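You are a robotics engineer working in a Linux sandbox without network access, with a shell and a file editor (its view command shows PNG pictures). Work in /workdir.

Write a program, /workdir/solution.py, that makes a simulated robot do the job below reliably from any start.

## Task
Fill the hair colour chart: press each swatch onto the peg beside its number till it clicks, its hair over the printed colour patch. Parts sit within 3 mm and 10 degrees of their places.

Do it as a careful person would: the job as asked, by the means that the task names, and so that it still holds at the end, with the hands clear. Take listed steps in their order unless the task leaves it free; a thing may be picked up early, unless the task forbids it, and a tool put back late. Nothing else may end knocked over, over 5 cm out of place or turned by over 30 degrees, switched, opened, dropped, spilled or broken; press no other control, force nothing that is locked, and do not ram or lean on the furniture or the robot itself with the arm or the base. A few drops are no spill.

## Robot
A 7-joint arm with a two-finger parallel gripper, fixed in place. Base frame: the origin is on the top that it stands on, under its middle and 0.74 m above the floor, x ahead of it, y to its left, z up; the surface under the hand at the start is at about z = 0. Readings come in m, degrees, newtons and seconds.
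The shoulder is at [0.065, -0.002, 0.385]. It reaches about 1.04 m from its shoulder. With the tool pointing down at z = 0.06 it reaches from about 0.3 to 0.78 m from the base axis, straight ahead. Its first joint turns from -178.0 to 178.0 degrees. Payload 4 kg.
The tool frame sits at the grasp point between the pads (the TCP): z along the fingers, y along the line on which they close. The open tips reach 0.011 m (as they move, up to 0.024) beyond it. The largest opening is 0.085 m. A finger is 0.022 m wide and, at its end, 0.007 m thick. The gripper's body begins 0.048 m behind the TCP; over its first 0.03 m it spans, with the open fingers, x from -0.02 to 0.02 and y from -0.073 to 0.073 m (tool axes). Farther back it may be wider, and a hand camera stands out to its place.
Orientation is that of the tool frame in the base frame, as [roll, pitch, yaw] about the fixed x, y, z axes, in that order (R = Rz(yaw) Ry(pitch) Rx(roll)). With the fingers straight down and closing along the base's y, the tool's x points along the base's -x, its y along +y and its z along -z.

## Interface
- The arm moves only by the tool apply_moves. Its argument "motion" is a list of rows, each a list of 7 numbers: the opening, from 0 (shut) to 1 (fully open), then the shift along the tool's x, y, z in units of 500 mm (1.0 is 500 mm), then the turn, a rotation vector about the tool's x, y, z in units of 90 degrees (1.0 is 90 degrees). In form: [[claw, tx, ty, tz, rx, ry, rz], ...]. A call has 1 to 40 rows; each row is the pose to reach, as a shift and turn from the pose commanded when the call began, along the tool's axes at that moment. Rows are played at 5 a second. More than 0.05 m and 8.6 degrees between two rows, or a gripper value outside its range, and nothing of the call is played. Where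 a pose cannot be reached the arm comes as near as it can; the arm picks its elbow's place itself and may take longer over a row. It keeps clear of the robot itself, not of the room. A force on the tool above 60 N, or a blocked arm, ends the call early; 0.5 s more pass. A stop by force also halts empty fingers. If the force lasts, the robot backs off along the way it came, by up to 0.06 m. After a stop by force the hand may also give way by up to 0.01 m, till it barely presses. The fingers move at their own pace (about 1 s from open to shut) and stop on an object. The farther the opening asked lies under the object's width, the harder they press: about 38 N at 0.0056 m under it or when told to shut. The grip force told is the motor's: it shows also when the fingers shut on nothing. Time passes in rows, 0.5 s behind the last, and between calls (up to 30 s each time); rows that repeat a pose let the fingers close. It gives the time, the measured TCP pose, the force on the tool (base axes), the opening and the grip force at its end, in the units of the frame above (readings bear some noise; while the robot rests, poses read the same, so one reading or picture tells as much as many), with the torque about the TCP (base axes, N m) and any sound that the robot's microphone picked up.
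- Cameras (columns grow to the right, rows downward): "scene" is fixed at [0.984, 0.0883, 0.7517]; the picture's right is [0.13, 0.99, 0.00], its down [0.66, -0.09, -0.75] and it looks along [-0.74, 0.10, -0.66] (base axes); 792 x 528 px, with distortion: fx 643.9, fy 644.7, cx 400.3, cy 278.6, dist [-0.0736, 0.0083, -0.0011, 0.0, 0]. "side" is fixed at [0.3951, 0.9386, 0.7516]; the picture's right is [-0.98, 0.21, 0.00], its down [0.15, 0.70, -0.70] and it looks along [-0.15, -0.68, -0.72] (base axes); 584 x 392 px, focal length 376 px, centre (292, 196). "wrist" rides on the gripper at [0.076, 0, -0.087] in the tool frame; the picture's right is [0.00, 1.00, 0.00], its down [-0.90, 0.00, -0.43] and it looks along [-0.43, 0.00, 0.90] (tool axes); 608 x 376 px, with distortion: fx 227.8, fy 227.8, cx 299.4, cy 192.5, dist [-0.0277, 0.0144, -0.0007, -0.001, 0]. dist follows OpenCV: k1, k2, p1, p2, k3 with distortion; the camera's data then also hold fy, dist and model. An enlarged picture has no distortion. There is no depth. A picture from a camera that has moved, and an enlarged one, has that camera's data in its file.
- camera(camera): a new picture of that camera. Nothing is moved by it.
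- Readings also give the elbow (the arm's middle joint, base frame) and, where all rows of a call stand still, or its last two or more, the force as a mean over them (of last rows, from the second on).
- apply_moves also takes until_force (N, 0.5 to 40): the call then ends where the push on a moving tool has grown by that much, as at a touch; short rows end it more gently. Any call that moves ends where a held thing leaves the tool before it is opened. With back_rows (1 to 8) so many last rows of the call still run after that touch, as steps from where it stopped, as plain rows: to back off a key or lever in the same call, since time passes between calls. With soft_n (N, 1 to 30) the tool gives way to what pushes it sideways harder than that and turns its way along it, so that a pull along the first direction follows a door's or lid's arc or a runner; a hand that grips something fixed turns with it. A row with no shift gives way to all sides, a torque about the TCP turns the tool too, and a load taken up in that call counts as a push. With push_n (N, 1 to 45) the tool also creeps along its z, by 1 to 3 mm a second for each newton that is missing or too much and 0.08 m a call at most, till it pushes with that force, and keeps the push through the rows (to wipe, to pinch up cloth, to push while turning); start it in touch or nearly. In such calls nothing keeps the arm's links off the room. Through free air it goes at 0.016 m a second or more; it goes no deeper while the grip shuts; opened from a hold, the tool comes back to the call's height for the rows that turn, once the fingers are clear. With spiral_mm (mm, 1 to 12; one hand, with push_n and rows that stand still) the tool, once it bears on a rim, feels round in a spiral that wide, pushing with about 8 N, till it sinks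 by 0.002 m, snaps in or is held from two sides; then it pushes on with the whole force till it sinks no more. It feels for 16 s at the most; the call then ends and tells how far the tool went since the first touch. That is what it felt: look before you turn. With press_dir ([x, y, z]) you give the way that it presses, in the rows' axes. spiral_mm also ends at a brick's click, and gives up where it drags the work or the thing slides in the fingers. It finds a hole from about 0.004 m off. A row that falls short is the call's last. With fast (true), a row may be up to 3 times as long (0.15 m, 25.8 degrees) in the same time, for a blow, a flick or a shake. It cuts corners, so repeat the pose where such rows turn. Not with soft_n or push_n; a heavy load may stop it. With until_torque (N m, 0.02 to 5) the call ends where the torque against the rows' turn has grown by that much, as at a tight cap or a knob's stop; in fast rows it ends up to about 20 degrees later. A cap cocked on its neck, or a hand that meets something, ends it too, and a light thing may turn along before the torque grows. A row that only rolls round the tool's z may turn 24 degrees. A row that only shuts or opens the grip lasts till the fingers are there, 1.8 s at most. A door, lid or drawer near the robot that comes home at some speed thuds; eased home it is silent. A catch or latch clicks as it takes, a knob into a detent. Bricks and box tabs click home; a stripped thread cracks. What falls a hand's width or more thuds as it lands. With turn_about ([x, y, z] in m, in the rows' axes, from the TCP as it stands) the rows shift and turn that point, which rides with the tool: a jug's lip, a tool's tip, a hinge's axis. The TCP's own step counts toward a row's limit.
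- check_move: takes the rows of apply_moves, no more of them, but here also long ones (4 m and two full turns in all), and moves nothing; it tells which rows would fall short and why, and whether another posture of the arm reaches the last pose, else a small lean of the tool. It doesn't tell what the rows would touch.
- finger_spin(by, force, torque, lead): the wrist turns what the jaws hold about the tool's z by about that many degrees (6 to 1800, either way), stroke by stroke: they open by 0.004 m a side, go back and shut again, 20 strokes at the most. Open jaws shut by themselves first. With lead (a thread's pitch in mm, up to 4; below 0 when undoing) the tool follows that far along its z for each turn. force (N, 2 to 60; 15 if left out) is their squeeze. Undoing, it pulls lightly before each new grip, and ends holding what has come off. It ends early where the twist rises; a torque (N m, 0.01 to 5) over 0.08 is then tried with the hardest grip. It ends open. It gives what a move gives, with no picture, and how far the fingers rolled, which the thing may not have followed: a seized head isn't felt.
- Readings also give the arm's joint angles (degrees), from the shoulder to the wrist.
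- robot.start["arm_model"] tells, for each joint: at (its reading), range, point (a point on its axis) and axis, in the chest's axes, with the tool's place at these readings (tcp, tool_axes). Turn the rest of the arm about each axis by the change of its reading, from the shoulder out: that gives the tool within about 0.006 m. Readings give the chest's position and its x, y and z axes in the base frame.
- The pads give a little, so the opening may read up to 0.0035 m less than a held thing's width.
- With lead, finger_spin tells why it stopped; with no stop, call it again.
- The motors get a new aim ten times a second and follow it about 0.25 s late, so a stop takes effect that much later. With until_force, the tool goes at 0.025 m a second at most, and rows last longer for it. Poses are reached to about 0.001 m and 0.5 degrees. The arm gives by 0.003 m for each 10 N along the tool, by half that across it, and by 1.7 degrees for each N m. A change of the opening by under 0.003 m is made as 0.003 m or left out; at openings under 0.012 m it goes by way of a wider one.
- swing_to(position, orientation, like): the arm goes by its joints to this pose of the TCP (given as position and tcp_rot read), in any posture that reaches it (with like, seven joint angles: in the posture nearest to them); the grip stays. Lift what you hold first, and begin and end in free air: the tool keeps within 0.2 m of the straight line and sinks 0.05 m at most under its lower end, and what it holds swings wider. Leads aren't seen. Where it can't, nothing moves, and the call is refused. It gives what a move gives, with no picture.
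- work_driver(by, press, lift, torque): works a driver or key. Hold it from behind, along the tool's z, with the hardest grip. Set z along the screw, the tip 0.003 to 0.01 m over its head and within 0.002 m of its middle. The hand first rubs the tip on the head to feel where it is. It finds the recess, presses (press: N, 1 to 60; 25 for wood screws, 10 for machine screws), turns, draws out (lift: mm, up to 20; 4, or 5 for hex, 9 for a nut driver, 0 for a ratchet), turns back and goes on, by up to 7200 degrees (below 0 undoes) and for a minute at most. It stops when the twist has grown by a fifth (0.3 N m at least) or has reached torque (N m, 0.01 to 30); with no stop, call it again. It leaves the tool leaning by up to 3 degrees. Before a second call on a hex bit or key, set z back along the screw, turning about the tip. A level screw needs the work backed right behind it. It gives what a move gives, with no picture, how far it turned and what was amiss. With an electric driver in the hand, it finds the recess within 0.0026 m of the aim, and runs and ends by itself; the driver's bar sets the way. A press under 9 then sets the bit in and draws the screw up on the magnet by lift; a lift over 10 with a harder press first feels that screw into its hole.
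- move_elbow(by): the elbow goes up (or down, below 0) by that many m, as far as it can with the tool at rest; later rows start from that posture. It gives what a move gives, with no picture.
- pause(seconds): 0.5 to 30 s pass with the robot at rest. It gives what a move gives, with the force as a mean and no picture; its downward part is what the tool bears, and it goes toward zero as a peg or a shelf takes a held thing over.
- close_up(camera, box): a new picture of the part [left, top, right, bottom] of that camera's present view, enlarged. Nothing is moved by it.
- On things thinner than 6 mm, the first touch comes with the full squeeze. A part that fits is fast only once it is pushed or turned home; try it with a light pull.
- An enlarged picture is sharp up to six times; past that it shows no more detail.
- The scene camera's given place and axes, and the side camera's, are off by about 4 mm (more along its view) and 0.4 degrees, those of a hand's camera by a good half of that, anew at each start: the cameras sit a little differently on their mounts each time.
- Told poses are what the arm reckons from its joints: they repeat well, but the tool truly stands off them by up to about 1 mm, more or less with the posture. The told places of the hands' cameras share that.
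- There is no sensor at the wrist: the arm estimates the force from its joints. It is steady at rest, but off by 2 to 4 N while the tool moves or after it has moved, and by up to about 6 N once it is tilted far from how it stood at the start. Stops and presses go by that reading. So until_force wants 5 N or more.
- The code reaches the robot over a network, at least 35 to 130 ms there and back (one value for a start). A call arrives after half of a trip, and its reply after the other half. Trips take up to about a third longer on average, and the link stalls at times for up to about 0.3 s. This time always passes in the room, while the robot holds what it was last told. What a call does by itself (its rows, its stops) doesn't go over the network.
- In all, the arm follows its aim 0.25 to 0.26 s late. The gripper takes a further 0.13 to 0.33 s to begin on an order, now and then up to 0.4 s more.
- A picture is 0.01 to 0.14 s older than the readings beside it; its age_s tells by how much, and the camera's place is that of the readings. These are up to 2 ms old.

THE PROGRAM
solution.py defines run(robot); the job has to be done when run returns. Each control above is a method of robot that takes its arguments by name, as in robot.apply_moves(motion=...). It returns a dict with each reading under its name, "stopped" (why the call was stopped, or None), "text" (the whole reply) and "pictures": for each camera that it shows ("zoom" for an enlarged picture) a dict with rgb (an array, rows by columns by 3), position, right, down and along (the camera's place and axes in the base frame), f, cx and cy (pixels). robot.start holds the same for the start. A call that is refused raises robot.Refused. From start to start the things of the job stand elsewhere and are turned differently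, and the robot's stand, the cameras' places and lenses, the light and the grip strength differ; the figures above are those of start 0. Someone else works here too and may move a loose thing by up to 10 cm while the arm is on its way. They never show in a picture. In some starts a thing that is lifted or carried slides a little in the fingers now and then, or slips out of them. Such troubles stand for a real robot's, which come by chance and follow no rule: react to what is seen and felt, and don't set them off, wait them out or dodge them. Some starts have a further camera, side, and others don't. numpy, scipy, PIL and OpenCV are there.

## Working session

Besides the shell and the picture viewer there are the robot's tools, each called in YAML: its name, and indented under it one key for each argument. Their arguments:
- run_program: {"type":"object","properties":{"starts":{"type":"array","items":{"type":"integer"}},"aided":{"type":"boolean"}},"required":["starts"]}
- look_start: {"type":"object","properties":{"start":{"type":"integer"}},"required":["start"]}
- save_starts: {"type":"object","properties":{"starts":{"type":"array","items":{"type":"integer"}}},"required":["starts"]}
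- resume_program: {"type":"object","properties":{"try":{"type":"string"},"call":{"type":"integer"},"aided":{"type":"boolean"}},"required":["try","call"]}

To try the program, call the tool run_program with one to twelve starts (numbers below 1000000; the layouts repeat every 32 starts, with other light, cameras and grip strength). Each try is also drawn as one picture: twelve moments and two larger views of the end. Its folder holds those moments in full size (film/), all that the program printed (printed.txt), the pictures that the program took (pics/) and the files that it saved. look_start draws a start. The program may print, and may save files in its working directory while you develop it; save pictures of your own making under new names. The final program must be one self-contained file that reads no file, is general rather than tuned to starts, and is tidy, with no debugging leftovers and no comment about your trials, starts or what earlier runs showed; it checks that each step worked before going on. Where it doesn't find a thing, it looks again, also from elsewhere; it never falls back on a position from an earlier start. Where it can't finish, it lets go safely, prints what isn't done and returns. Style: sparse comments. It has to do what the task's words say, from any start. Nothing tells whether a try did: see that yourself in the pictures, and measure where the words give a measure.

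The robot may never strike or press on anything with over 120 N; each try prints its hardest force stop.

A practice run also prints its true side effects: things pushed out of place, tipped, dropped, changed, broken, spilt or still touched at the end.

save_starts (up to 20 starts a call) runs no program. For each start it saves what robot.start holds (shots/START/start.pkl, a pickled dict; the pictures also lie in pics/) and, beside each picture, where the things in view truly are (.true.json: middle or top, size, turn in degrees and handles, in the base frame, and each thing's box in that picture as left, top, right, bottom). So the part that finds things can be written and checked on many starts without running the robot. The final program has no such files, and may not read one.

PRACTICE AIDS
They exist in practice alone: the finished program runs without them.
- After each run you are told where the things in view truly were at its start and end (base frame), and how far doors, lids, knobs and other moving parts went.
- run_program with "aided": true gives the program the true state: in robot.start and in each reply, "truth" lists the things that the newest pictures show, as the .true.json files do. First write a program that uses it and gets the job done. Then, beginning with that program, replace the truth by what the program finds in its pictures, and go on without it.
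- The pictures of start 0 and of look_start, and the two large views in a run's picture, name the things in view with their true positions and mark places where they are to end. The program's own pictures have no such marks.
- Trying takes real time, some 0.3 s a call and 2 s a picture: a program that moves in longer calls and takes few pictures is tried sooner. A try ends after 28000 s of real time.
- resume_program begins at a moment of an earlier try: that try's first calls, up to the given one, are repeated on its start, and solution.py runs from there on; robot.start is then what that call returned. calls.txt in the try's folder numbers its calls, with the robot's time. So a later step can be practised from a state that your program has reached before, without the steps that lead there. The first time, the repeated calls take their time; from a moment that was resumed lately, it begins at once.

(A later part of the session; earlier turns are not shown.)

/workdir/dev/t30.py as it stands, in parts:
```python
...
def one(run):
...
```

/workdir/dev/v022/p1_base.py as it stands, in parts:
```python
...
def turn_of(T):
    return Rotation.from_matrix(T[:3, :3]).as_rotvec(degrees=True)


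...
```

run_program:
  starts: [192,193,195,198,201,204,205,213,216,218,220,222]

```text
start 192: the program ran to its end; ended at 564 s after 472 calls; force stops 0; side effects: none; picture: runs/023_start192/film.png
truly, at the start (base frame, m): black hair swatch middle [0.415, -0.071, 0.016], turned -99.0 degrees; chestnut hair swatch middle [0.386, 0.004, 0.016], turned 90.0 degrees; ash hair swatch middle [0.386, 0.514, 0.016], turned 85.0 degrees; golden hair swatch middle [0.456, 0.041, 0.011], turned 168.0 degrees; blonde hair swatch middle [0.321, 0.629, 0.016], turned -139.0 degrees; cherry hair swatch middle [0.363, 0.462, 0.016], turned 45.0 degrees; copper hair swatch middle [0.247, 0.506, 0.015], turned -38.0 degrees; honey hair swatch middle [0.301, -0.01, 0.016], turned -79.0 degrees; slate hair swatch middle [0.229, -0.056, 0.012], turned -96.0 degrees; silver hair swatch middle [0.296, 0.57, 0.016], turned 82.0 degrees; rose hair swatch middle [0.283, -0.123, 0.016], turned -147.0 degrees; violet hair swatch middle [0.296, 0.059, 0.016], turned 88.0 degrees; navy hair swatch middle [0.386, 0.573, 0.016], turned 95.0 degrees; lagoon hair swatch middle [0.358, -0.054, 0.016], turned 5.0 degrees; moss hair swatch middle [0.253, 0.637, 0.016], turned -169.0 degrees; staff t-shirt middle [0.494, -0.289, 0.05], its own corners (two of the hem, then the upper outer ends) [[0.451, -0.388, 0.006], [0.469, -0.356, 0.005], [0.534, -0.386, 0.035], [0.519, -0.385, 0.008]], the middle of its top edge [0.515, -0.23, 0.082], 12% lying open
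truly, at the end (base frame, m): black hair swatch middle [0.292, 0.127, 0.03], turned 90.0 degrees; chestnut hair swatch middle [0.292, 0.187, 0.03], turned 90.0 degrees; ash hair swatch middle [0.292, 0.247, 0.03], turned 90.0 degrees; golden hair swatch middle [0.292, 0.307, 0.03], turned 90.0 degrees; blonde hair swatch middle [0.292, 0.367, 0.03], turned 90.0 degrees; cherry hair swatch middle [0.35, 0.127, 0.03], turned 90.0 degrees; copper hair swatch middle [0.35, 0.187, 0.03], turned 90.0 degrees; honey hair swatch middle [0.35, 0.247, 0.03], turned 90.0 degrees; slate hair swatch middle [0.35, 0.307, 0.03], turned 90.0 degrees; silver hair swatch middle [0.35, 0.367, 0.03], turned 90.0 degrees; rose hair swatch middle [0.408, 0.127, 0.03], turned 90.0 degrees; violet hair swatch middle [0.408, 0.187, 0.03], turned 90.0 degrees; navy hair swatch middle [0.408, 0.247, 0.03], turned 90.0 degrees; lagoon hair swatch middle [0.408, 0.307, 0.03], turned 90.0 degrees; moss hair swatch middle [0.408, 0.367, 0.03], turned 90.0 degrees; hair colour chart middle [0.346, 0.26, 0.019], turned 90.0 degrees
Swatch 10: the hand touched something
Swatch 26: stopped in row 16: the held thing left the tool; the commanded pose is now the measured one
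Swatch 45: stopped in row 10: the held thing left the tool; the commanded pose is now the measured one
All swatches are on their pegs.

start 193: the program ran to its end; ended at 458 s after 404 calls; force stops 0; side effects: none; picture: runs/023_start193/film.png
truly, at the start (base frame, m): black hair swatch middle [0.383, -0.058, 0.016], turned 158.0 degrees; chestnut hair swatch middle [0.386, 0.054, 0.016], turned 90.0 degrees; ash hair swatch middle [0.431, 0.557, 0.015], turned 80.0 degrees; golden hair swatch middle [0.386, 0.111, 0.016], turned 95.0 degrees; blonde hair swatch middle [0.417, 0.702, 0.015], turned 144.0 degrees; cherry hair swatch middle [0.304, 0.514, 0.016], turned -170.0 degrees; copper hair swatch middle [0.296, 0.567, 0.016], turned 93.0 degrees; honey hair swatch middle [0.246, 0.06, 0.015], turned 104.0 degrees; slate hair swatch middle [0.273, -0.002, 0.016], turned 133.0 degrees; silver hair swatch middle [0.273, 0.621, 0.016], turned -47.0 degrees; rose hair swatch middle [0.296, -0.056, 0.016], turned 98.0 degrees; violet hair swatch middle [0.296, 0.109, 0.016], turned 88.0 degrees; navy hair swatch middle [0.386, 0.623, 0.016], turned 95.0 degrees; lagoon hair swatch middle [0.36, -0.002, 0.016], turned 91.0 degrees; moss hair swatch middle [0.296, 0.68, 0.016], turned 95.0 degrees; hair colour chart middle [0.345, 0.31, 0.019], turned 90.0 degrees
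truly, at the end (base frame, m): black hair swatch middle [0.292, 0.178, 0.03], turned 90.0 degrees; chestnut hair swatch middle [0.292, 0.238, 0.03], turned 90.0 degrees; ash hair swatch middle [0.292, 0.298, 0.03], turned 90.0 degrees; golden hair swatch middle [0.292, 0.358, 0.03], turned 90.0 degrees; blonde hair swatch middle [0.292, 0.418, 0.03], turned 90.0 degrees; cherry hair swatch middle [0.35, 0.178, 0.03], turned 90.0 degrees; copper hair swatch middle [0.35, 0.238, 0.03], turned 90.0 degrees; honey hair swatch middle [0.35, 0.298, 0.03], turned 90.0 degrees; slate hair swatch middle [0.35, 0.358, 0.03], turned 90.0 degrees; silver hair swatch middle [0.35, 0.418, 0.03], turned 90.0 degrees; rose hair swatch middle [0.408, 0.178, 0.03], turned 90.0 degrees; violet hair swatch middle [0.408, 0.238, 0.03], turned 90.0 degrees; navy hair swatch middle [0.408, 0.298, 0.03], turned 91.0 degrees; lagoon hair swatch middle [0.408, 0.358, 0.03], turned 90.0 degrees; moss hair swatch middle [0.408, 0.418, 0.03], turned 90.0 degrees; hair colour chart middle [0.346, 0.311, 0.019], turned 90.0 degrees
Swatch 48: stopped in row 5: the held thing left the tool; the commanded pose is now the measured one
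All swatches are on their pegs.

start 195: the program ran to its end; ended at 506 s after 414 calls; force stops 0; side effects: none; picture: runs/023_start195/film.png
truly, at the start (base frame, m): black hair swatch middle [0.407, -0.06, 0.016], turned -73.0 degrees; chestnut hair swatch middle [0.415, 0.057, 0.016], turned 121.0 degrees; ash hair swatch middle [0.386, 0.564, 0.016], turned 85.0 degrees; golden hair swatch middle [0.397, 0.11, 0.016], turned 81.0 degrees; blonde hair swatch middle [0.365, 0.681, 0.016], turned 124.0 degrees; cherry hair swatch middle [0.46, 0.51, 0.012], turned -68.0 degrees; copper hair swatch middle [0.299, 0.555, 0.016], turned -45.0 degrees; honey hair swatch middle [0.261, 0.07, 0.015], turned -92.0 degrees; slate hair swatch middle [0.305, 0.004, 0.016], turned -175.0 degrees; silver hair swatch middle [0.296, 0.62, 0.016], turned 82.0 degrees; rose hair swatch middle [0.238, -0.073, 0.013], turned 33.0 degrees; violet hair swatch middle [0.296, 0.109, 0.016], turned 88.0 degrees; navy hair swatch middle [0.41, 0.617, 0.016], turned -177.0 degrees; lagoon hair swatch middle [0.423, -0.001, 0.016], turned 69.0 degrees; moss hair swatch middle [0.296, 0.679, 0.016], turned 95.0 degrees; hair colour chart middle [0.345, 0.31, 0.019], turned 90.0 degrees
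truly, at the end (base frame, m): black hair swatch middle [0.292, 0.177, 0.03], turned 90.0 degrees; chestnut hair swatch middle [0.292, 0.237, 0.03], turned 89.0 degrees; ash hair swatch middle [0.292, 0.297, 0.03], turned 90.0 degrees; golden hair swatch middle [0.292, 0.357, 0.03], turned 89.0 degrees; blonde hair swatch middle [0.292, 0.417, 0.03], turned 90.0 degrees; cherry hair swatch middle [0.35, 0.177, 0.03], turned 90.0 degrees; copper hair swatch middle [0.35, 0.237, 0.03], turned 90.0 degrees; honey hair swatch middle [0.35, 0.297, 0.03], turned 89.0 degrees; slate hair swatch middle [0.35, 0.357, 0.03], turned 90.0 degrees; silver hair swatch middle [0.35, 0.417, 0.03], turned 90.0 degrees; rose hair swatch middle [0.408, 0.177, 0.03], turned 90.0 degrees; violet hair swatch middle [0.408, 0.237, 0.03], turned 90.0 degrees; navy hair swatch middle [0.408, 0.297, 0.03], turned 90.0 degrees; lagoon hair swatch middle [0.408, 0.357, 0.03], turned 90.0 degrees; moss hair swatch middle [0.408, 0.417, 0.03], turned 90.0 degrees; hair colour chart middle [0.346, 0.31, 0.019], turned 90.0 degrees
Swatch 52: its label does not show in the hand
All swatches are on their pegs.

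start 198: the program ran to its end; ended at 514 s after 410 calls; force stops 0; side effects: none; picture: runs/023_start198/film.png
truly, at the start (base frame, m): black hair swatch middle [0.453, -0.032, 0.013], turned 35.0 degrees; chestnut hair swatch middle [0.452, 0.051, 0.014], turned 116.0 degrees; ash hair swatch middle [0.307, 0.548, 0.016], turned -134.0 degrees; golden hair swatch middle [0.388, 0.109, 0.016], turned -170.0 degrees; blonde hair swatch middle [0.458, 0.695, 0.012], turned -44.0 degrees; cherry hair swatch middle [0.421, 0.506, 0.016], turned 61.0 degrees; copper hair swatch middle [0.227, 0.575, 0.012], turned -145.0 degrees; honey hair swatch middle [0.296, 0.055, 0.016], turned 95.0 degrees; slate hair swatch middle [0.296, -0.002, 0.016], turned 89.0 degrees; silver hair swatch middle [0.296, 0.62, 0.016], turned 82.0 degrees; rose hair swatch middle [0.288, -0.056, 0.016], turned -119.0 degrees; violet hair swatch middle [0.296, 0.109, 0.016], turned 88.0 degrees; navy hair swatch middle [0.386, 0.623, 0.016], turned 95.0 degrees; lagoon hair swatch middle [0.386, -0.001, 0.016], turned 95.0 degrees; moss hair swatch middle [0.296, 0.679, 0.016], turned 95.0 degrees; hair colour chart middle [0.345, 0.31, 0.019], turned 90.0 degrees
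truly, at the end (base frame, m): black hair swatch middle [0.292, 0.178, 0.03], turned 89.0 degrees; chestnut hair swatch middle [0.292, 0.238, 0.03], turned 90.0 degrees; ash hair swatch middle [0.292, 0.298, 0.03], turned 90.0 degrees; golden hair swatch middle [0.292, 0.358, 0.03], turned 90.0 degrees; blonde hair swatch middle [0.292, 0.418, 0.03], turned 90.0 degrees; cherry hair swatch middle [0.35, 0.178, 0.03], turned 90.0 degrees; copper hair swatch middle [0.35, 0.238, 0.03], turned 89.0 degrees; honey hair swatch middle [0.35, 0.298, 0.03], turned 90.0 degrees; slate hair swatch middle [0.35, 0.358, 0.03], turned 90.0 degrees; silver hair swatch middle [0.35, 0.418, 0.03], turned 90.0 degrees; rose hair swatch middle [0.408, 0.178, 0.03], turned 90.0 degrees; violet hair swatch middle [0.408, 0.238, 0.03], turned 90.0 degrees; navy hair swatch middle [0.408, 0.298, 0.03], turned 90.0 degrees; lagoon hair swatch middle [0.408, 0.358, 0.03], turned 90.0 degrees; moss hair swatch middle [0.408, 0.418, 0.03], turned 90.0 degrees; hair colour chart middle [0.346, 0.311, 0.019], turned 90.0 degrees
Swatch 8: the jaws missed it
All swatches are on their pegs.

start 201: the program ran to its end; ended at 527 s after 419 calls; force stops 0; side effects: none; picture: runs/023_start201/film.png
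truly, at the start (base frame, m): black hair swatch middle [0.327, -0.102, 0.016], turned -122.0 degrees; chestnut hair swatch middle [0.379, 0.002, 0.016], turned -98.0 degrees; ash hair swatch middle [0.386, 0.514, 0.016], turned 85.0 degrees; golden hair swatch middle [0.367, 0.049, 0.016], turned 108.0 degrees; blonde hair swatch middle [0.327, 0.643, 0.016], turned -67.0 degrees; cherry hair swatch middle [0.358, 0.46, 0.016], turned 136.0 degrees; copper hair swatch middle [0.296, 0.517, 0.016], turned 93.0 degrees; honey hair swatch middle [0.231, 0.008, 0.012], turned 136.0 degrees; slate hair swatch middle [0.296, -0.052, 0.016], turned 89.0 degrees; silver hair swatch middle [0.275, 0.556, 0.016], turned 88.0 degrees; rose hair swatch middle [0.232, -0.116, 0.011], turned -12.0 degrees; violet hair swatch middle [0.296, 0.059, 0.016], turned 88.0 degrees; navy hair swatch middle [0.386, 0.573, 0.016], turned 95.0 degrees; lagoon hair swatch middle [0.386, -0.051, 0.016], turned 95.0 degrees; moss hair swatch middle [0.261, 0.629, 0.016], turned 107.0 degrees; hair colour chart middle [0.345, 0.26, 0.019], turned 90.0 degrees
truly, at the end (base frame, m): black hair swatch middle [0.292, 0.128, 0.03], turned 91.0 degrees; chestnut hair swatch middle [0.292, 0.187, 0.03], turned 90.0 degrees; ash hair swatch middle [0.292, 0.248, 0.03], turned 91.0 degrees; golden hair swatch middle [0.292, 0.307, 0.03], turned 90.0 degrees; blonde hair swatch middle [0.292, 0.368, 0.03], turned 90.0 degrees; cherry hair swatch middle [0.35, 0.128, 0.03], turned 91.0 degrees; copper hair swatch middle [0.35, 0.187, 0.03], turned 89.0 degrees; honey hair swatch middle [0.35, 0.247, 0.03], turned 90.0 degrees; slate hair swatch middle [0.35, 0.307, 0.03], turned 90.0 degrees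; silver hair swatch middle [0.35, 0.367, 0.03], turned 90.0 degrees; rose hair swatch middle [0.408, 0.127, 0.03], turned 90.0 degrees; violet hair swatch middle [0.408, 0.187, 0.03], turned 90.0 degrees; navy hair swatch middle [0.408, 0.247, 0.03], turned 90.0 degrees; lagoon hair swatch middle [0.408, 0.307, 0.03], turned 90.0 degrees; moss hair swatch middle [0.408, 0.367, 0.03], turned 90.0 degrees; hair colour chart middle [0.346, 0.26, 0.019], turned 90.0 degrees
All swatches are on their pegs.

start 204: the program ran to its end; ended at 544 s after 431 calls; force stops 0; side effects: none; picture: runs/023_start204/film.png
truly, at the start (base frame, m): black hair swatch middle [0.418, -0.08, 0.016], turned -119.0 degrees; chestnut hair swatch middle [0.386, 0.054, 0.016], turned 90.0 degrees; ash hair swatch middle [0.419, 0.582, 0.016], turned -95.0 degrees; golden hair swatch middle [0.418, 0.107, 0.016], turned 15.0 degrees; blonde hair swatch middle [0.453, 0.684, 0.014], turned 107.0 degrees; cherry hair swatch middle [0.324, 0.521, 0.016], turned -81.0 degrees; copper hair swatch middle [0.234, 0.592, 0.012], turned 165.0 degrees; honey hair swatch middle [0.296, 0.055, 0.016], turned 95.0 degrees; slate hair swatch middle [0.233, 0.01, 0.013], turned -106.0 degrees; silver hair swatch middle [0.296, 0.62, 0.016], turned 82.0 degrees; rose hair swatch middle [0.282, -0.08, 0.016], turned 129.0 degrees; violet hair swatch middle [0.296, 0.109, 0.016], turned 88.0 degrees; navy hair swatch middle [0.383, 0.629, 0.016], turned -92.0 degrees; lagoon hair swatch middle [0.385, 0.005, 0.016], turned -108.0 degrees; moss hair swatch middle [0.296, 0.679, 0.016], turned 95.0 degrees; hair colour chart middle [0.345, 0.31, 0.019], turned 90.0 degrees
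truly, at the end (base frame, m): black hair swatch middle [0.292, 0.178, 0.03], turned 90.0 degrees; chestnut hair swatch middle [0.292, 0.237, 0.03], turned 90.0 degrees; ash hair swatch middle [0.292, 0.297, 0.03], turned 90.0 degrees; golden hair swatch middle [0.292, 0.358, 0.03], turned 90.0 degrees; blonde hair swatch middle [0.292, 0.418, 0.03], turned 90.0 degrees; cherry hair swatch middle [0.35, 0.177, 0.03], turned 90.0 degrees; copper hair swatch middle [0.35, 0.237, 0.03], turned 90.0 degrees; honey hair swatch middle [0.35, 0.297, 0.03], turned 90.0 degrees; slate hair swatch middle [0.35, 0.358, 0.03], turned 91.0 degrees; silver hair swatch middle [0.35, 0.417, 0.03], turned 90.0 degrees; rose hair swatch middle [0.408, 0.177, 0.03], turned 90.0 degrees; violet hair swatch middle [0.408, 0.237, 0.03], turned 90.0 degrees; navy hair swatch middle [0.408, 0.298, 0.03], turned 90.0 degrees; lagoon hair swatch middle [0.408, 0.357, 0.03], turned 90.0 degrees; moss hair swatch middle [0.408, 0.417, 0.03], turned 90.0 degrees; hair colour chart middle [0.346, 0.31, 0.019], turned 90.0 degrees
Swatch 1: the jaws missed it
All swatches are on their pegs.

start 205: the program ran to its end; ended at 469 s after 396 calls; force stops 0; side effects: none; picture: runs/023_start205/film.png
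truly, at the start (base frame, m): black hair swatch middle [0.386, -0.057, 0.016], turned 93.0 degrees; chestnut hair swatch middle [0.463, 0.076, 0.012], turned -82.0 degrees; ash hair swatch middle [0.386, 0.564, 0.016], turned 85.0 degrees; golden hair swatch middle [0.369, 0.113, 0.016], turned 125.0 degrees; blonde hair swatch middle [0.368, 0.687, 0.016], turned -18.0 degrees; cherry hair swatch middle [0.386, 0.511, 0.016], turned 94.0 degrees; copper hair swatch middle [0.319, 0.548, 0.016], turned 53.0 degrees; honey hair swatch middle [0.296, 0.055, 0.016], turned 95.0 degrees; slate hair swatch middle [0.296, -0.002, 0.016], turned 89.0 degrees; silver hair swatch middle [0.245, 0.622, 0.015], turned -28.0 degrees; rose hair swatch middle [0.299, -0.078, 0.015], turned -29.0 degrees; violet hair swatch middle [0.296, 0.109, 0.016], turned 88.0 degrees; navy hair swatch middle [0.405, 0.62, 0.016], turned 0.0 degrees; lagoon hair swatch middle [0.442, 0.013, 0.015], turned 83.0 degrees; moss hair swatch middle [0.308, 0.686, 0.016], turned -59.0 degrees; hair colour chart middle [0.345, 0.31, 0.019], turned 90.0 degrees
truly, at the end (base frame, m): black hair swatch middle [0.292, 0.178, 0.03], turned 90.0 degrees; chestnut hair swatch middle [0.292, 0.238, 0.03], turned 90.0 degrees; ash hair swatch middle [0.292, 0.298, 0.03], turned 90.0 degrees; golden hair swatch middle [0.292, 0.358, 0.03], turned 90.0 degrees; blonde hair swatch middle [0.292, 0.418, 0.03], turned 90.0 degrees; cherry hair swatch middle [0.35, 0.178, 0.03], turned 90.0 degrees; copper hair swatch middle [0.35, 0.238, 0.03], turned 90.0 degrees; honey hair swatch middle [0.35, 0.298, 0.03], turned 90.0 degrees; slate hair swatch middle [0.35, 0.358, 0.03], turned 90.0 degrees; silver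 hair swatch middle [0.35, 0.418, 0.03], turned 90.0 degrees; rose hair swatch middle [0.408, 0.178, 0.03], turned 90.0 degrees; violet hair swatch middle [0.408, 0.238, 0.03], turned 90.0 degrees; navy hair swatch middle [0.408, 0.298, 0.03], turned 91.0 degrees; lagoon hair swatch middle [0.408, 0.358, 0.03], turned 90.0 degrees; moss hair swatch middle [0.408, 0.418, 0.03], turned 90.0 degrees; hair colour chart middle [0.346, 0.311, 0.019], turned 90.0 degrees
All swatches are on their pegs.

start 213: the program ran to its end; ended at 548 s after 444 calls; force stops 0; side effects: none; picture: runs/023_start213/film.png
truly, at the start (base frame, m): black hair swatch middle [0.409, -0.047, 0.016], turned -87.0 degrees; chestnut hair swatch middle [0.363, 0.06, 0.016], turned -171.0 degrees; ash hair swatch middle [0.386, 0.564, 0.016], turned 85.0 degrees; golden hair swatch middle [0.42, 0.12, 0.016], turned -105.0 degrees; blonde hair swatch middle [0.386, 0.679, 0.016], turned 93.0 degrees; cherry hair swatch middle [0.386, 0.511, 0.016], turned 94.0 degrees; copper hair swatch middle [0.296, 0.567, 0.016], turned 93.0 degrees; honey hair swatch middle [0.239, 0.049, 0.014], turned 31.0 degrees; slate hair swatch middle [0.296, -0.002, 0.016], turned 89.0 degrees; silver hair swatch middle [0.296, 0.62, 0.016], turned 82.0 degrees; rose hair swatch middle [0.231, -0.103, 0.011], turned -76.0 degrees; violet hair swatch middle [0.296, 0.109, 0.016], turned 88.0 degrees; navy hair swatch middle [0.386, 0.623, 0.016], turned 95.0 degrees; lagoon hair swatch middle [0.386, -0.001, 0.016], turned 95.0 degrees; moss hair swatch middle [0.262, 0.691, 0.016], turned 74.0 degrees; hair colour chart middle [0.345, 0.31, 0.019], turned 90.0 degrees
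truly, at the end (base frame, m): black hair swatch middle [0.292, 0.178, 0.03], turned 91.0 degrees; chestnut hair swatch middle [0.292, 0.238, 0.03], turned 90.0 degrees; ash hair swatch middle [0.292, 0.298, 0.03], turned 90.0 degrees; golden hair swatch middle [0.292, 0.358, 0.03], turned 90.0 degrees; blonde hair swatch middle [0.292, 0.418, 0.03], turned 90.0 degrees; cherry hair swatch middle [0.35, 0.178, 0.03], turned 90.0 degrees; copper hair swatch middle [0.35, 0.238, 0.03], turned 90.0 degrees; honey hair swatch middle [0.35, 0.298, 0.03], turned 90.0 degrees; slate hair swatch middle [0.35, 0.358, 0.03], turned 90.0 degrees; silver hair swatch middle [0.35, 0.418, 0.03], turned 91.0 degrees; rose hair swatch middle [0.408, 0.178, 0.03], turned 92.0 degrees; violet hair swatch middle [0.408, 0.238, 0.03], turned 90.0 degrees; navy hair swatch middle [0.408, 0.298, 0.03], turned 90.0 degrees; lagoon hair swatch middle [0.408, 0.358, 0.03], turned 90.0 degrees; moss hair swatch middle [0.408, 0.418, 0.03], turned 90.0 degrees; hair colour chart middle [0.346, 0.311, 0.019], turned 90.0 degrees
All swatches are on their pegs.

start 216: the program ran to its end; ended at 564 s after 452 calls; force stops 0; side effects: none; picture: runs/023_start216/film.png
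truly, at the start (base frame, m): black hair swatch middle [0.43, -0.074, 0.016], turned 111.0 degrees; chestnut hair swatch middle [0.386, 0.054, 0.016], turned 90.0 degrees; ash hair swatch middle [0.442, 0.546, 0.016], turned 12.0 degrees; golden hair swatch middle [0.457, 0.089, 0.013], turned 99.0 degrees; blonde hair swatch middle [0.308, 0.671, 0.016], turned -110.0 degrees; cherry hair swatch middle [0.386, 0.511, 0.016], turned 94.0 degrees; copper hair swatch middle [0.237, 0.548, 0.013], turned 133.0 degrees; honey hair swatch middle [0.296, 0.055, 0.016], turned 95.0 degrees; slate hair swatch middle [0.285, 0.006, 0.016], turned -105.0 degrees; silver hair swatch middle [0.296, 0.62, 0.016], turned 82.0 degrees; rose hair swatch middle [0.291, -0.061, 0.016], turned -48.0 degrees; violet hair swatch middle [0.296, 0.109, 0.016], turned 88.0 degrees; navy hair swatch middle [0.386, 0.623, 0.016], turned 95.0 degrees; lagoon hair swatch middle [0.405, -0.003, 0.016], turned 156.0 degrees; moss hair swatch middle [0.235, 0.689, 0.012], turned 39.0 degrees
truly, at the end (base frame, m): black hair swatch middle [0.292, 0.178, 0.03], turned 90.0 degrees; chestnut hair swatch middle [0.292, 0.238, 0.03], turned 90.0 degrees; ash hair swatch middle [0.292, 0.298, 0.03], turned 90.0 degrees; golden hair swatch middle [0.292, 0.357, 0.03], turned 88.0 degrees; blonde hair swatch middle [0.292, 0.418, 0.03], turned 90.0 degrees; cherry hair swatch middle [0.35, 0.178, 0.03], turned 90.0 degrees; copper hair swatch middle [0.35, 0.238, 0.03], turned 90.0 degrees; honey hair swatch middle [0.35, 0.298, 0.03], turned 90.0 degrees; slate hair swatch middle [0.35, 0.358, 0.03], turned 90.0 degrees; silver hair swatch middle [0.35, 0.418, 0.03], turned 90.0 degrees;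 rose hair swatch middle [0.408, 0.178, 0.03], turned 90.0 degrees; violet hair swatch middle [0.408, 0.238, 0.03], turned 90.0 degrees; navy hair swatch middle [0.408, 0.298, 0.03], turned 90.0 degrees; lagoon hair swatch middle [0.408, 0.358, 0.03], turned 90.0 degrees; moss hair swatch middle [0.408, 0.418, 0.03], turned 90.0 degrees; hair colour chart middle [0.346, 0.311, 0.019], turned 90.0 degrees
Swatch 71: stopped in row 10: the held thing left the tool; the commanded pose is now the measured one
All swatches are on their pegs.

start 218: the program ran to its end; ended at 503 s after 406 calls; force stops 0; side effects: none; picture: runs/023_start218/film.png
truly, at the start (base frame, m): black hair swatch middle [0.416, -0.069, 0.016], turned -36.0 degrees; chestnut hair swatch middle [0.499, 0.153, 0.008], turned -11.0 degrees; ash hair swatch middle [0.323, 0.536, 0.016], turned 33.0 degrees; golden hair swatch middle [0.368, 0.093, 0.016], turned -137.0 degrees; blonde hair swatch middle [0.386, 0.679, 0.016], turned 93.0 degrees; cherry hair swatch middle [0.443, 0.516, 0.016], turned -75.0 degrees; copper hair swatch middle [0.24, 0.573, 0.013], turned 81.0 degrees; honey hair swatch middle [0.272, 0.052, 0.016], turned 18.0 degrees; slate hair swatch middle [0.296, -0.002, 0.016], turned 89.0 degrees; silver hair swatch middle [0.296, 0.62, 0.016], turned 82.0 degrees; rose hair swatch middle [0.27, -0.068, 0.016], turned 169.0 degrees; violet hair swatch middle [0.296, 0.109, 0.016], turned 88.0 degrees; navy hair swatch middle [0.413, 0.613, 0.016], turned 70.0 degrees; lagoon hair swatch middle [0.39, 0.013, 0.016], turned 34.0 degrees; moss hair swatch middle [0.237, 0.692, 0.012], turned -178.0 degrees; hair colour chart middle [0.345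, 0.31, 0.019], turned 90.0 degrees
truly, at the end (base frame, m): black hair swatch middle [0.292, 0.178, 0.03], turned 90.0 degrees; chestnut hair swatch middle [0.292, 0.238, 0.03], turned 91.0 degrees; ash hair swatch middle [0.292, 0.298, 0.03], turned 90.0 degrees; golden hair swatch middle [0.292, 0.358, 0.03], turned 90.0 degrees; blonde hair swatch middle [0.292, 0.418, 0.03], turned 90.0 degrees; cherry hair swatch middle [0.35, 0.178, 0.03], turned 90.0 degrees; copper hair swatch middle [0.35, 0.237, 0.03], turned 89.0 degrees; honey hair swatch middle [0.35, 0.298, 0.03], turned 90.0 degrees; slate hair swatch middle [0.35, 0.358, 0.03], turned 90.0 degrees; silver hair swatch middle [0.35, 0.418, 0.03], turned 90.0 degrees; rose hair swatch middle [0.408, 0.177, 0.03], turned 90.0 degrees; violet hair swatch middle [0.408, 0.238, 0.03], turned 90.0 degrees; navy hair swatch middle [0.408, 0.298, 0.03], turned 90.0 degrees; lagoon hair swatch middle [0.408, 0.358, 0.03], turned 90.0 degrees; moss hair swatch middle [0.408, 0.418, 0.03], turned 91.0 degrees; hair colour chart middle [0.346, 0.311, 0.019], turned 90.0 degrees
Swatch 1: the hand touched something
All swatches are on their pegs.

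start 220: the program ran to its end; ended at 619 s after 477 calls; force stops 0; side effects: none; picture: runs/023_start220/film.png
truly, at the start (base frame, m): black hair swatch middle [0.401, -0.076, 0.016], turned 144.0 degrees; chestnut hair swatch middle [0.386, 0.054, 0.016], turned 90.0 degrees; ash hair swatch middle [0.456, 0.585, 0.013], turned 88.0 degrees; golden hair swatch middle [0.464, 0.096, 0.012], turned -63.0 degrees; blonde hair swatch middle [0.419, 0.684, 0.016], turned -32.0 degrees; cherry hair swatch middle [0.386, 0.511, 0.016], turned 94.0 degrees; copper hair swatch middle [0.316, 0.557, 0.016], turned -107.0 degrees; honey hair swatch middle [0.311, 0.051, 0.016], turned 18.0 degrees; slate hair swatch middle [0.296, -0.002, 0.016], turned 89.0 degrees; silver hair swatch middle [0.23, 0.616, 0.011], turned -160.0 degrees; rose hair swatch middle [0.322, -0.068, 0.016], turned -17.0 degrees; violet hair swatch middle [0.296, 0.109, 0.016], turned 88.0 degrees; navy hair swatch middle [0.386, 0.623, 0.016], turned 95.0 degrees; lagoon hair swatch middle [0.445, 0.0, 0.015], turned 127.0 degrees; moss hair swatch middle [0.302, 0.659, 0.016], turned -45.0 degrees; hair colour chart middle [0.345, 0.31, 0.019], turned 90.0 degrees
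truly, at the end (base frame, m): black hair swatch middle [0.292, 0.178, 0.03], turned 90.0 degrees; chestnut hair swatch middle [0.292, 0.238, 0.03], turned 90.0 degrees; ash hair swatch middle [0.292, 0.297, 0.03], turned 90.0 degrees; golden hair swatch middle [0.292, 0.357, 0.03], turned 90.0 degrees; blonde hair swatch middle [0.292, 0.418, 0.03], turned 90.0 degrees; cherry hair swatch middle [0.35, 0.178, 0.03], turned 90.0 degrees; copper hair swatch middle [0.35, 0.237, 0.03], turned 90.0 degrees; honey hair swatch middle [0.35, 0.298, 0.03], turned 90.0 degrees; slate hair swatch middle [0.35, 0.358, 0.03], turned 90.0 degrees; silver hair swatch middle [0.35, 0.418, 0.03], turned 90.0 degrees; rose hair swatch middle [0.408, 0.178, 0.03], turned 90.0 degrees; violet hair swatch middle [0.408, 0.237, 0.03], turned 90.0 degrees; navy hair swatch middle [0.408, 0.298, 0.03], turned 90.0 degrees; lagoon hair swatch middle [0.408, 0.357, 0.03], turned 90.0 degrees; moss hair swatch middle [0.408, 0.418, 0.03], turned 90.0 degrees; hair colour chart middle [0.346, 0.311, 0.019], turned 90.0 degrees
Swatch 7: it does not go onto its peg
All swatches are on their pegs.

start 222: the program ran to its end; ended at 482 s after 420 calls; force stops 0; side effects: none; picture: runs/023_start222/film.png
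truly, at the start (base frame, m): black hair swatch middle [0.386, -0.107, 0.016], turned 93.0 degrees; chestnut hair swatch middle [0.369, 0.005, 0.016], turned -170.0 degrees; ash hair swatch middle [0.453, 0.515, 0.013], turned 30.0 degrees; golden hair swatch middle [0.439, 0.061, 0.015], turned 47.0 degrees; blonde hair swatch middle [0.386, 0.629, 0.016], turned 93.0 degrees; cherry hair swatch middle [0.386, 0.461, 0.016], turned 94.0 degrees; copper hair swatch middle [0.296, 0.517, 0.016], turned 93.0 degrees; honey hair swatch middle [0.299, 0.0, 0.016], turned -165.0 degrees; slate hair swatch middle [0.296, -0.052, 0.016], turned 89.0 degrees; silver hair swatch middle [0.296, 0.57, 0.016], turned 82.0 degrees; rose hair swatch middle [0.236, -0.11, 0.012], turned -9.0 degrees; violet hair swatch middle [0.296, 0.059, 0.016], turned 88.0 degrees; navy hair swatch middle [0.387, 0.543, 0.016], turned 138.0 degrees; lagoon hair swatch middle [0.386, -0.051, 0.016], turned 95.0 degrees; moss hair swatch middle [0.263, 0.641, 0.016], turned -51.0 degrees; hair colour chart middle [0.345, 0.26, 0.019], turned 90.0 degrees
truly, at the end (base frame, m): black hair swatch middle [0.292, 0.127, 0.03], turned 90.0 degrees; chestnut hair swatch middle [0.292, 0.187, 0.03], turned 90.0 degrees; ash hair swatch middle [0.292, 0.247, 0.03], turned 90.0 degrees; golden hair swatch middle [0.292, 0.308, 0.03], turned 90.0 degrees; blonde hair swatch middle [0.292, 0.368, 0.03], turned 90.0 degrees; cherry hair swatch middle [0.35, 0.127, 0.03], turned 90.0 degrees; copper hair swatch middle [0.35, 0.187, 0.03], turned 90.0 degrees; honey hair swatch middle [0.35, 0.248, 0.03], turned 90.0 degrees; slate hair swatch middle [0.35, 0.307, 0.03], turned 90.0 degrees; silver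 hair swatch middle [0.35, 0.367, 0.03], turned 90.0 degrees; rose hair swatch middle [0.408, 0.128, 0.03], turned 90.0 degrees; violet hair swatch middle [0.408, 0.188, 0.03], turned 90.0 degrees; navy hair swatch middle [0.408, 0.248, 0.03], turned 90.0 degrees; lagoon hair swatch middle [0.408, 0.308, 0.03], turned 90.0 degrees; moss hair swatch middle [0.408, 0.367, 0.03], turned 90.0 degrees; hair colour chart middle [0.345, 0.26, 0.019], turned 90.0 degrees
Swatch 75: stopped in row 5: the held thing left the tool; the commanded pose is now the measured one
All swatches are on their pegs.
```

View /workdir/runs/023_start220/film.png

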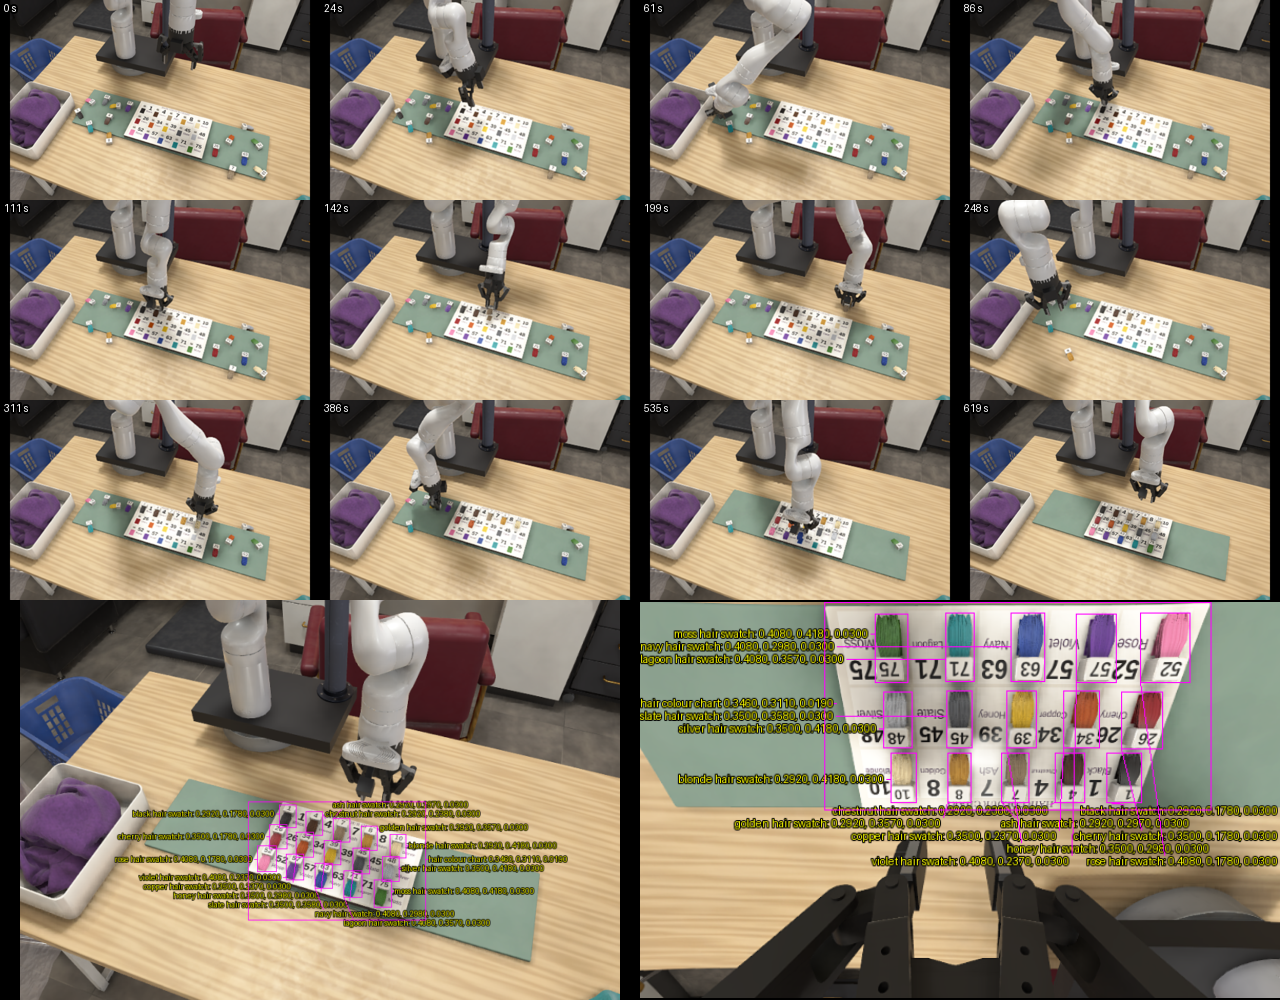

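```bash
cd /workdir; mkdir -p dev/v023 && cp solution.py dev/v023/solution.py; ls runs/023_start220; cat runs/023_start220/printed.txt; head -5 runs/023_start220/calls.txt | cut -c1-300; grep -n "until_force" runs/023_start220/calls.txt | cut -c1-200 | head -80; cat dev/lz.py
```

```text
calls.txt
film
film.png
pics
printed.txt
solution.py
Swatch 7: it does not go onto its peg
All swatches are on their pegs.
1 0.4 s camera
2 0.6 s camera
3 0.7 s camera
4 2.0 s check_move
5 4.2 s apply_moves
"""lz.py run a b : list zoom pictures numbered a..b with where they look;  lz.py run - n n n : montage"""
import sys,json,glob,cv2,numpy as np,os
run=sys.argv[1]; num=lambda p:int(p.split('/')[-1].split('_')[0])
fs=sorted(glob.glob(f'../runs/{run}/pics/*.json'),key=num)
if sys.argv[2]=='-':
    w,h=map(int,os.environ.get('SZ','400x248').split('x')); c=int(os.environ.get('C',3)); out=[]
    for n in sys.argv[3:]:
        p=next(p for p in fs if num(p)==int(n)); im=cv2.resize(cv2.imread(p[:-5]+'.png'),(w,h),interpolation=cv2.INTER_AREA)
        out.append(cv2.putText(im,n,(4,18),0,0.6,(0,255,255),2))
    while len(out)%c: out.append(out[0]*0)
    cv2.imwrite('../v/m.png',np.vstack([np.hstack(out[i:i+c]) for i in range(0,len(out),c)]))
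else:
    for p in fs:
        if int(sys.argv[2])<=num(p)<=int(sys.argv[3]) and 'zoom' in p:
            d=json.load(open(p)); P=np.array(d['position'])
            ray=np.array(d['along'])+np.array(d['right'])*(304-d['cx'])/d['f']+np.array(d['down'])*(188-d['cy'])/d['f']
            q=P+ray*(0.024-P[2])/ray[2]
            if len(sys.argv)>4 and np.hypot(q[0]*1000-float(sys.argv[4]),q[1]*1000-float(sys.argv[5]))>float(sys.argv[6]): continue
            print(num(p),int(d['f']),np.round(P*1000).astype(int),np.round(q[:2]*1000).astype(int),end=' | ')
```

```bash
cd /workdir/dev; python3 lz.py 023_start220 20 90 283 297 60; echo; sed -n 85,150p ../runs/023_start220/calls.txt | tr '\n' ';'; echo; cat t30.py
```

```text
85 113.7 s apply_moves;86 113.9 s close_up;87 114.2 s check_move;88 115.6 s apply_moves;89 117.5 s apply_moves;90 119.4 s apply_moves;91 120.7 s apply_moves;92 120.9 s check_move;93 123.7 s apply_moves;94 123.8 s close_up;95 124.2 s close_up;96 124.5 s check_move;97 127.7 s apply_moves;98 129.2 s apply_moves;99 129.3 s check_move;100 133.7 s apply_moves;101 133.8 s close_up;102 134.0 s close_up;103 135.5 s apply_moves;104 136.6 s apply_moves;105 138.9 s apply_moves;106 140.4 s apply_moves;107 140.5 s check_move;108 141.9 s apply_moves;109 142.1 s close_up;110 142.3 s close_up;111 143.8 s apply_moves;112 146.1 s apply_moves;113 147.5 s apply_moves;114 147.7 s check_move;115 149.1 s apply_moves;116 149.3 s close_up;117 149.4 s close_up;118 151.0 s apply_moves;119 152.0 s apply_moves;120 154.2 s apply_moves;121 155.7 s apply_moves;122 155.8 s check_move;123 157.2 s apply_moves;124 157.4 s close_up;125 157.6 s close_up;126 159.2 s apply_moves;127 161.5 s apply_moves;128 162.9 s apply_moves;129 163.1 s check_move;130 164.5 s apply_moves;131 164.9 s close_up;132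 165.1 s close_up;133 166.6 s apply_moves;134 167.7 s apply_moves;135 168.7 s apply_moves;136 171.1 s apply_moves;137 172.5 s apply_moves;138 172.7 s check_move;139 174.1 s apply_moves;140 174.2 s close_up;141 174.5 s close_up;142 176.0 s apply_moves;143 178.3 s apply_moves;144 179.7 s apply_moves;145 180.5 s apply_moves;146 180.8 s check_move;147 184.7 s apply_moves;148 187.8 s apply_moves;149 189.0 s apply_moves;150 190.3 s apply_moves;
from t25 import *
num=lambda p:int(p.split('/')[-1].split('_')[0])
def fin(s,c,v):
    T=s.weigh([(0,c.seat(s.swatch))])[0][1]@Swatch.ON_HEAD
    jaws=v.told[:3,0]*np.sign(v.told[:3,0]@T[:3,1]); a=angle(T[:3,1],jaws)
    if a<5: T,_=fit_pose([v],[s.swatch.label],turned(T,turn_between(T[:3,1],jaws)),[3*MM]*3+[0.03,3,1],[MM,0.7*MM])
    fin.a=a; fin.slant=angle(T[:3,2],unit(v.T[:3,3]-T[:3,3]))
    return T@inverse(Swatch.ON_HEAD)
def one(run):
    fs=sorted(glob.glob(f'../runs/{run}/pics/*zoom.png'),key=num)
    close=[View(load(p)) for p in fs[:4]]
    T,m,eyes=calibrate(close,max(map(spot_chart,close),key=first)[1])
    for v,e in zip(close,eyes): v.T=e
    c=Chart(T,close); out=[]; F=[json.load(open(p[:-4]+'.json'))['f'] for p in fs]
    for p,f0,f1 in zip(fs[1:],F,F[1:]):
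        if not (f0<400 and f1>1100): continue
        v=View(load(p),m); res=[]; z=0.066
        for L in c.labels,{s:s.held_label for s in c.swatches}:
            R=distinct(read_faces(v,L,z,(z-.012,z+.012)))
            s=R[0] if R else None
            res.append(s and (s.swatch.number,float(s.merit),inverse(c.seat(s.swatch))@fin(s,c,v),len(R),fin.a,fin.slant))
        out.append((run,num(p),*res))
    return out
if __name__=='__main__':
    runs=sorted(p.split('/')[-1] for p in glob.glob('../runs/022_*'))+['018_start99','018_start105','020_start123','020_start114','020_start112','020_start115']
    R=sum(Pool(2).map(one,runs,1),[]); D=[]
    for run,n,a,b in R:
        if a and b and a[0]==b[0] and b[3]==1:
            g=gap(a[2],b[2]); D.append((a[1],b[1],g[0]*1000,g[1]))
            if g[0]>0.001 or a[0]=='1': print(run,n,a[0],f'jaws {a[4]:.0f} slant {a[5]:.0f}',np.round(a[2][:3,3]*1000-[0,0,28],1),np.round(turn_of(a[2]),1),*([np.round(b[2][:3,3]*1000-[0,0,28],1),np.round(turn_of(b[2]),1)] if g[0]>0.0005 else []))
        else: print(run,n,a and (a[0],round(a[1],2),a[3]),b and (b[0],round(b[1],2),b[3]))
    print(len(D)); print(np.percentile(D,[0,2,10,50,98,100],0))
```

```bash
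cd /workdir/dev; python3 lz.py 023_start220 30 62; echo; cat > t31.py <<'E'
from t30 import *
for run,n,a,b in one('023_start220'):
    if (a and a[0]=='7') or (b and b[0]=='7'):
        print(n,*[(r[0],round(r[1],3),np.round(r[2][:3,3]*1000-[0,0,28],1).tolist(),np.round(turn_of(r[2]),1).tolist(),f'jaws {r[4]:.0f} slant {r[5]:.0f}') if r else None for r in (a,b)],sep='\n   ')
E
python3 t31.py
```

```text
32 445 [ 355 -138  304] [ 355 -100] | 37 447 [392 -50 304] [354 -50] | 42 447 [356 607 303] [355 568] | 46 445 [338 720 305] [355 718] | 51 448 [376 634 303] [354 669] | 56 631 [395 -52 193] [392 -87] | 57 1363 [395 -51 193] [393 -87] | 
122
   ('7', 0.935, [0.7, -0.9, -5.7], [0.0, 0.0, 4.6], 'jaws 6 slant 8')
   ('7', 0.961, [0.7, -0.9, -5.8], [0.0, 0.0, 4.6], 'jaws 6 slant 8')
131
   ('7', 0.935, [0.6, -0.1, -0.3], [0.0, -0.0, 0.1], 'jaws 6 slant 8')
   ('7', 0.96, [0.6, -0.1, -0.3], [0.0, -0.0, 0.1], 'jaws 6 slant 8')
138
   ('7', 0.933, [0.0, -0.7, -1.2], [0.0, -0.0, 0.0], 'jaws 6 slant 8')
   ('7', 0.958, [0.0, -0.7, -1.2], [0.0, -0.0, 0.0], 'jaws 6 slant 8')
148
   ('7', 0.933, [0.1, -0.4, -1.3], [0.0, -0.0, -0.0], 'jaws 6 slant 8')
   ('7', 0.959, [0.1, -0.4, -1.3], [0.0, -0.0, -0.0], 'jaws 6 slant 8')
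155
   ('7', 0.932, [0.2, 0.2, -0.4], [0.0, -0.0, 0.3], 'jaws 6 slant 8')
   ('7', 0.957, [0.2, 0.2, -0.5], [0.0, -0.0, 0.3], 'jaws 6 slant 8')
165
   ('7', 0.932, [-0.1, 0.5, -0.5], [0.0, -0.0, -0.2], 'jaws 6 slant 8')
   ('7', 0.96, [-0.1, 0.5, -0.5], [0.0, -0.0, -0.2], 'jaws 6 slant 8')
190
   ('7', 0.94, [0.1, 1.1, 0.5], [0.3, 0.1, -0.6], 'jaws 1 slant 38')
   ('7', 0.961, [0.1, 1.1, 0.5], [0.3, 0.1, -0.6], 'jaws 1 slant 38')
```

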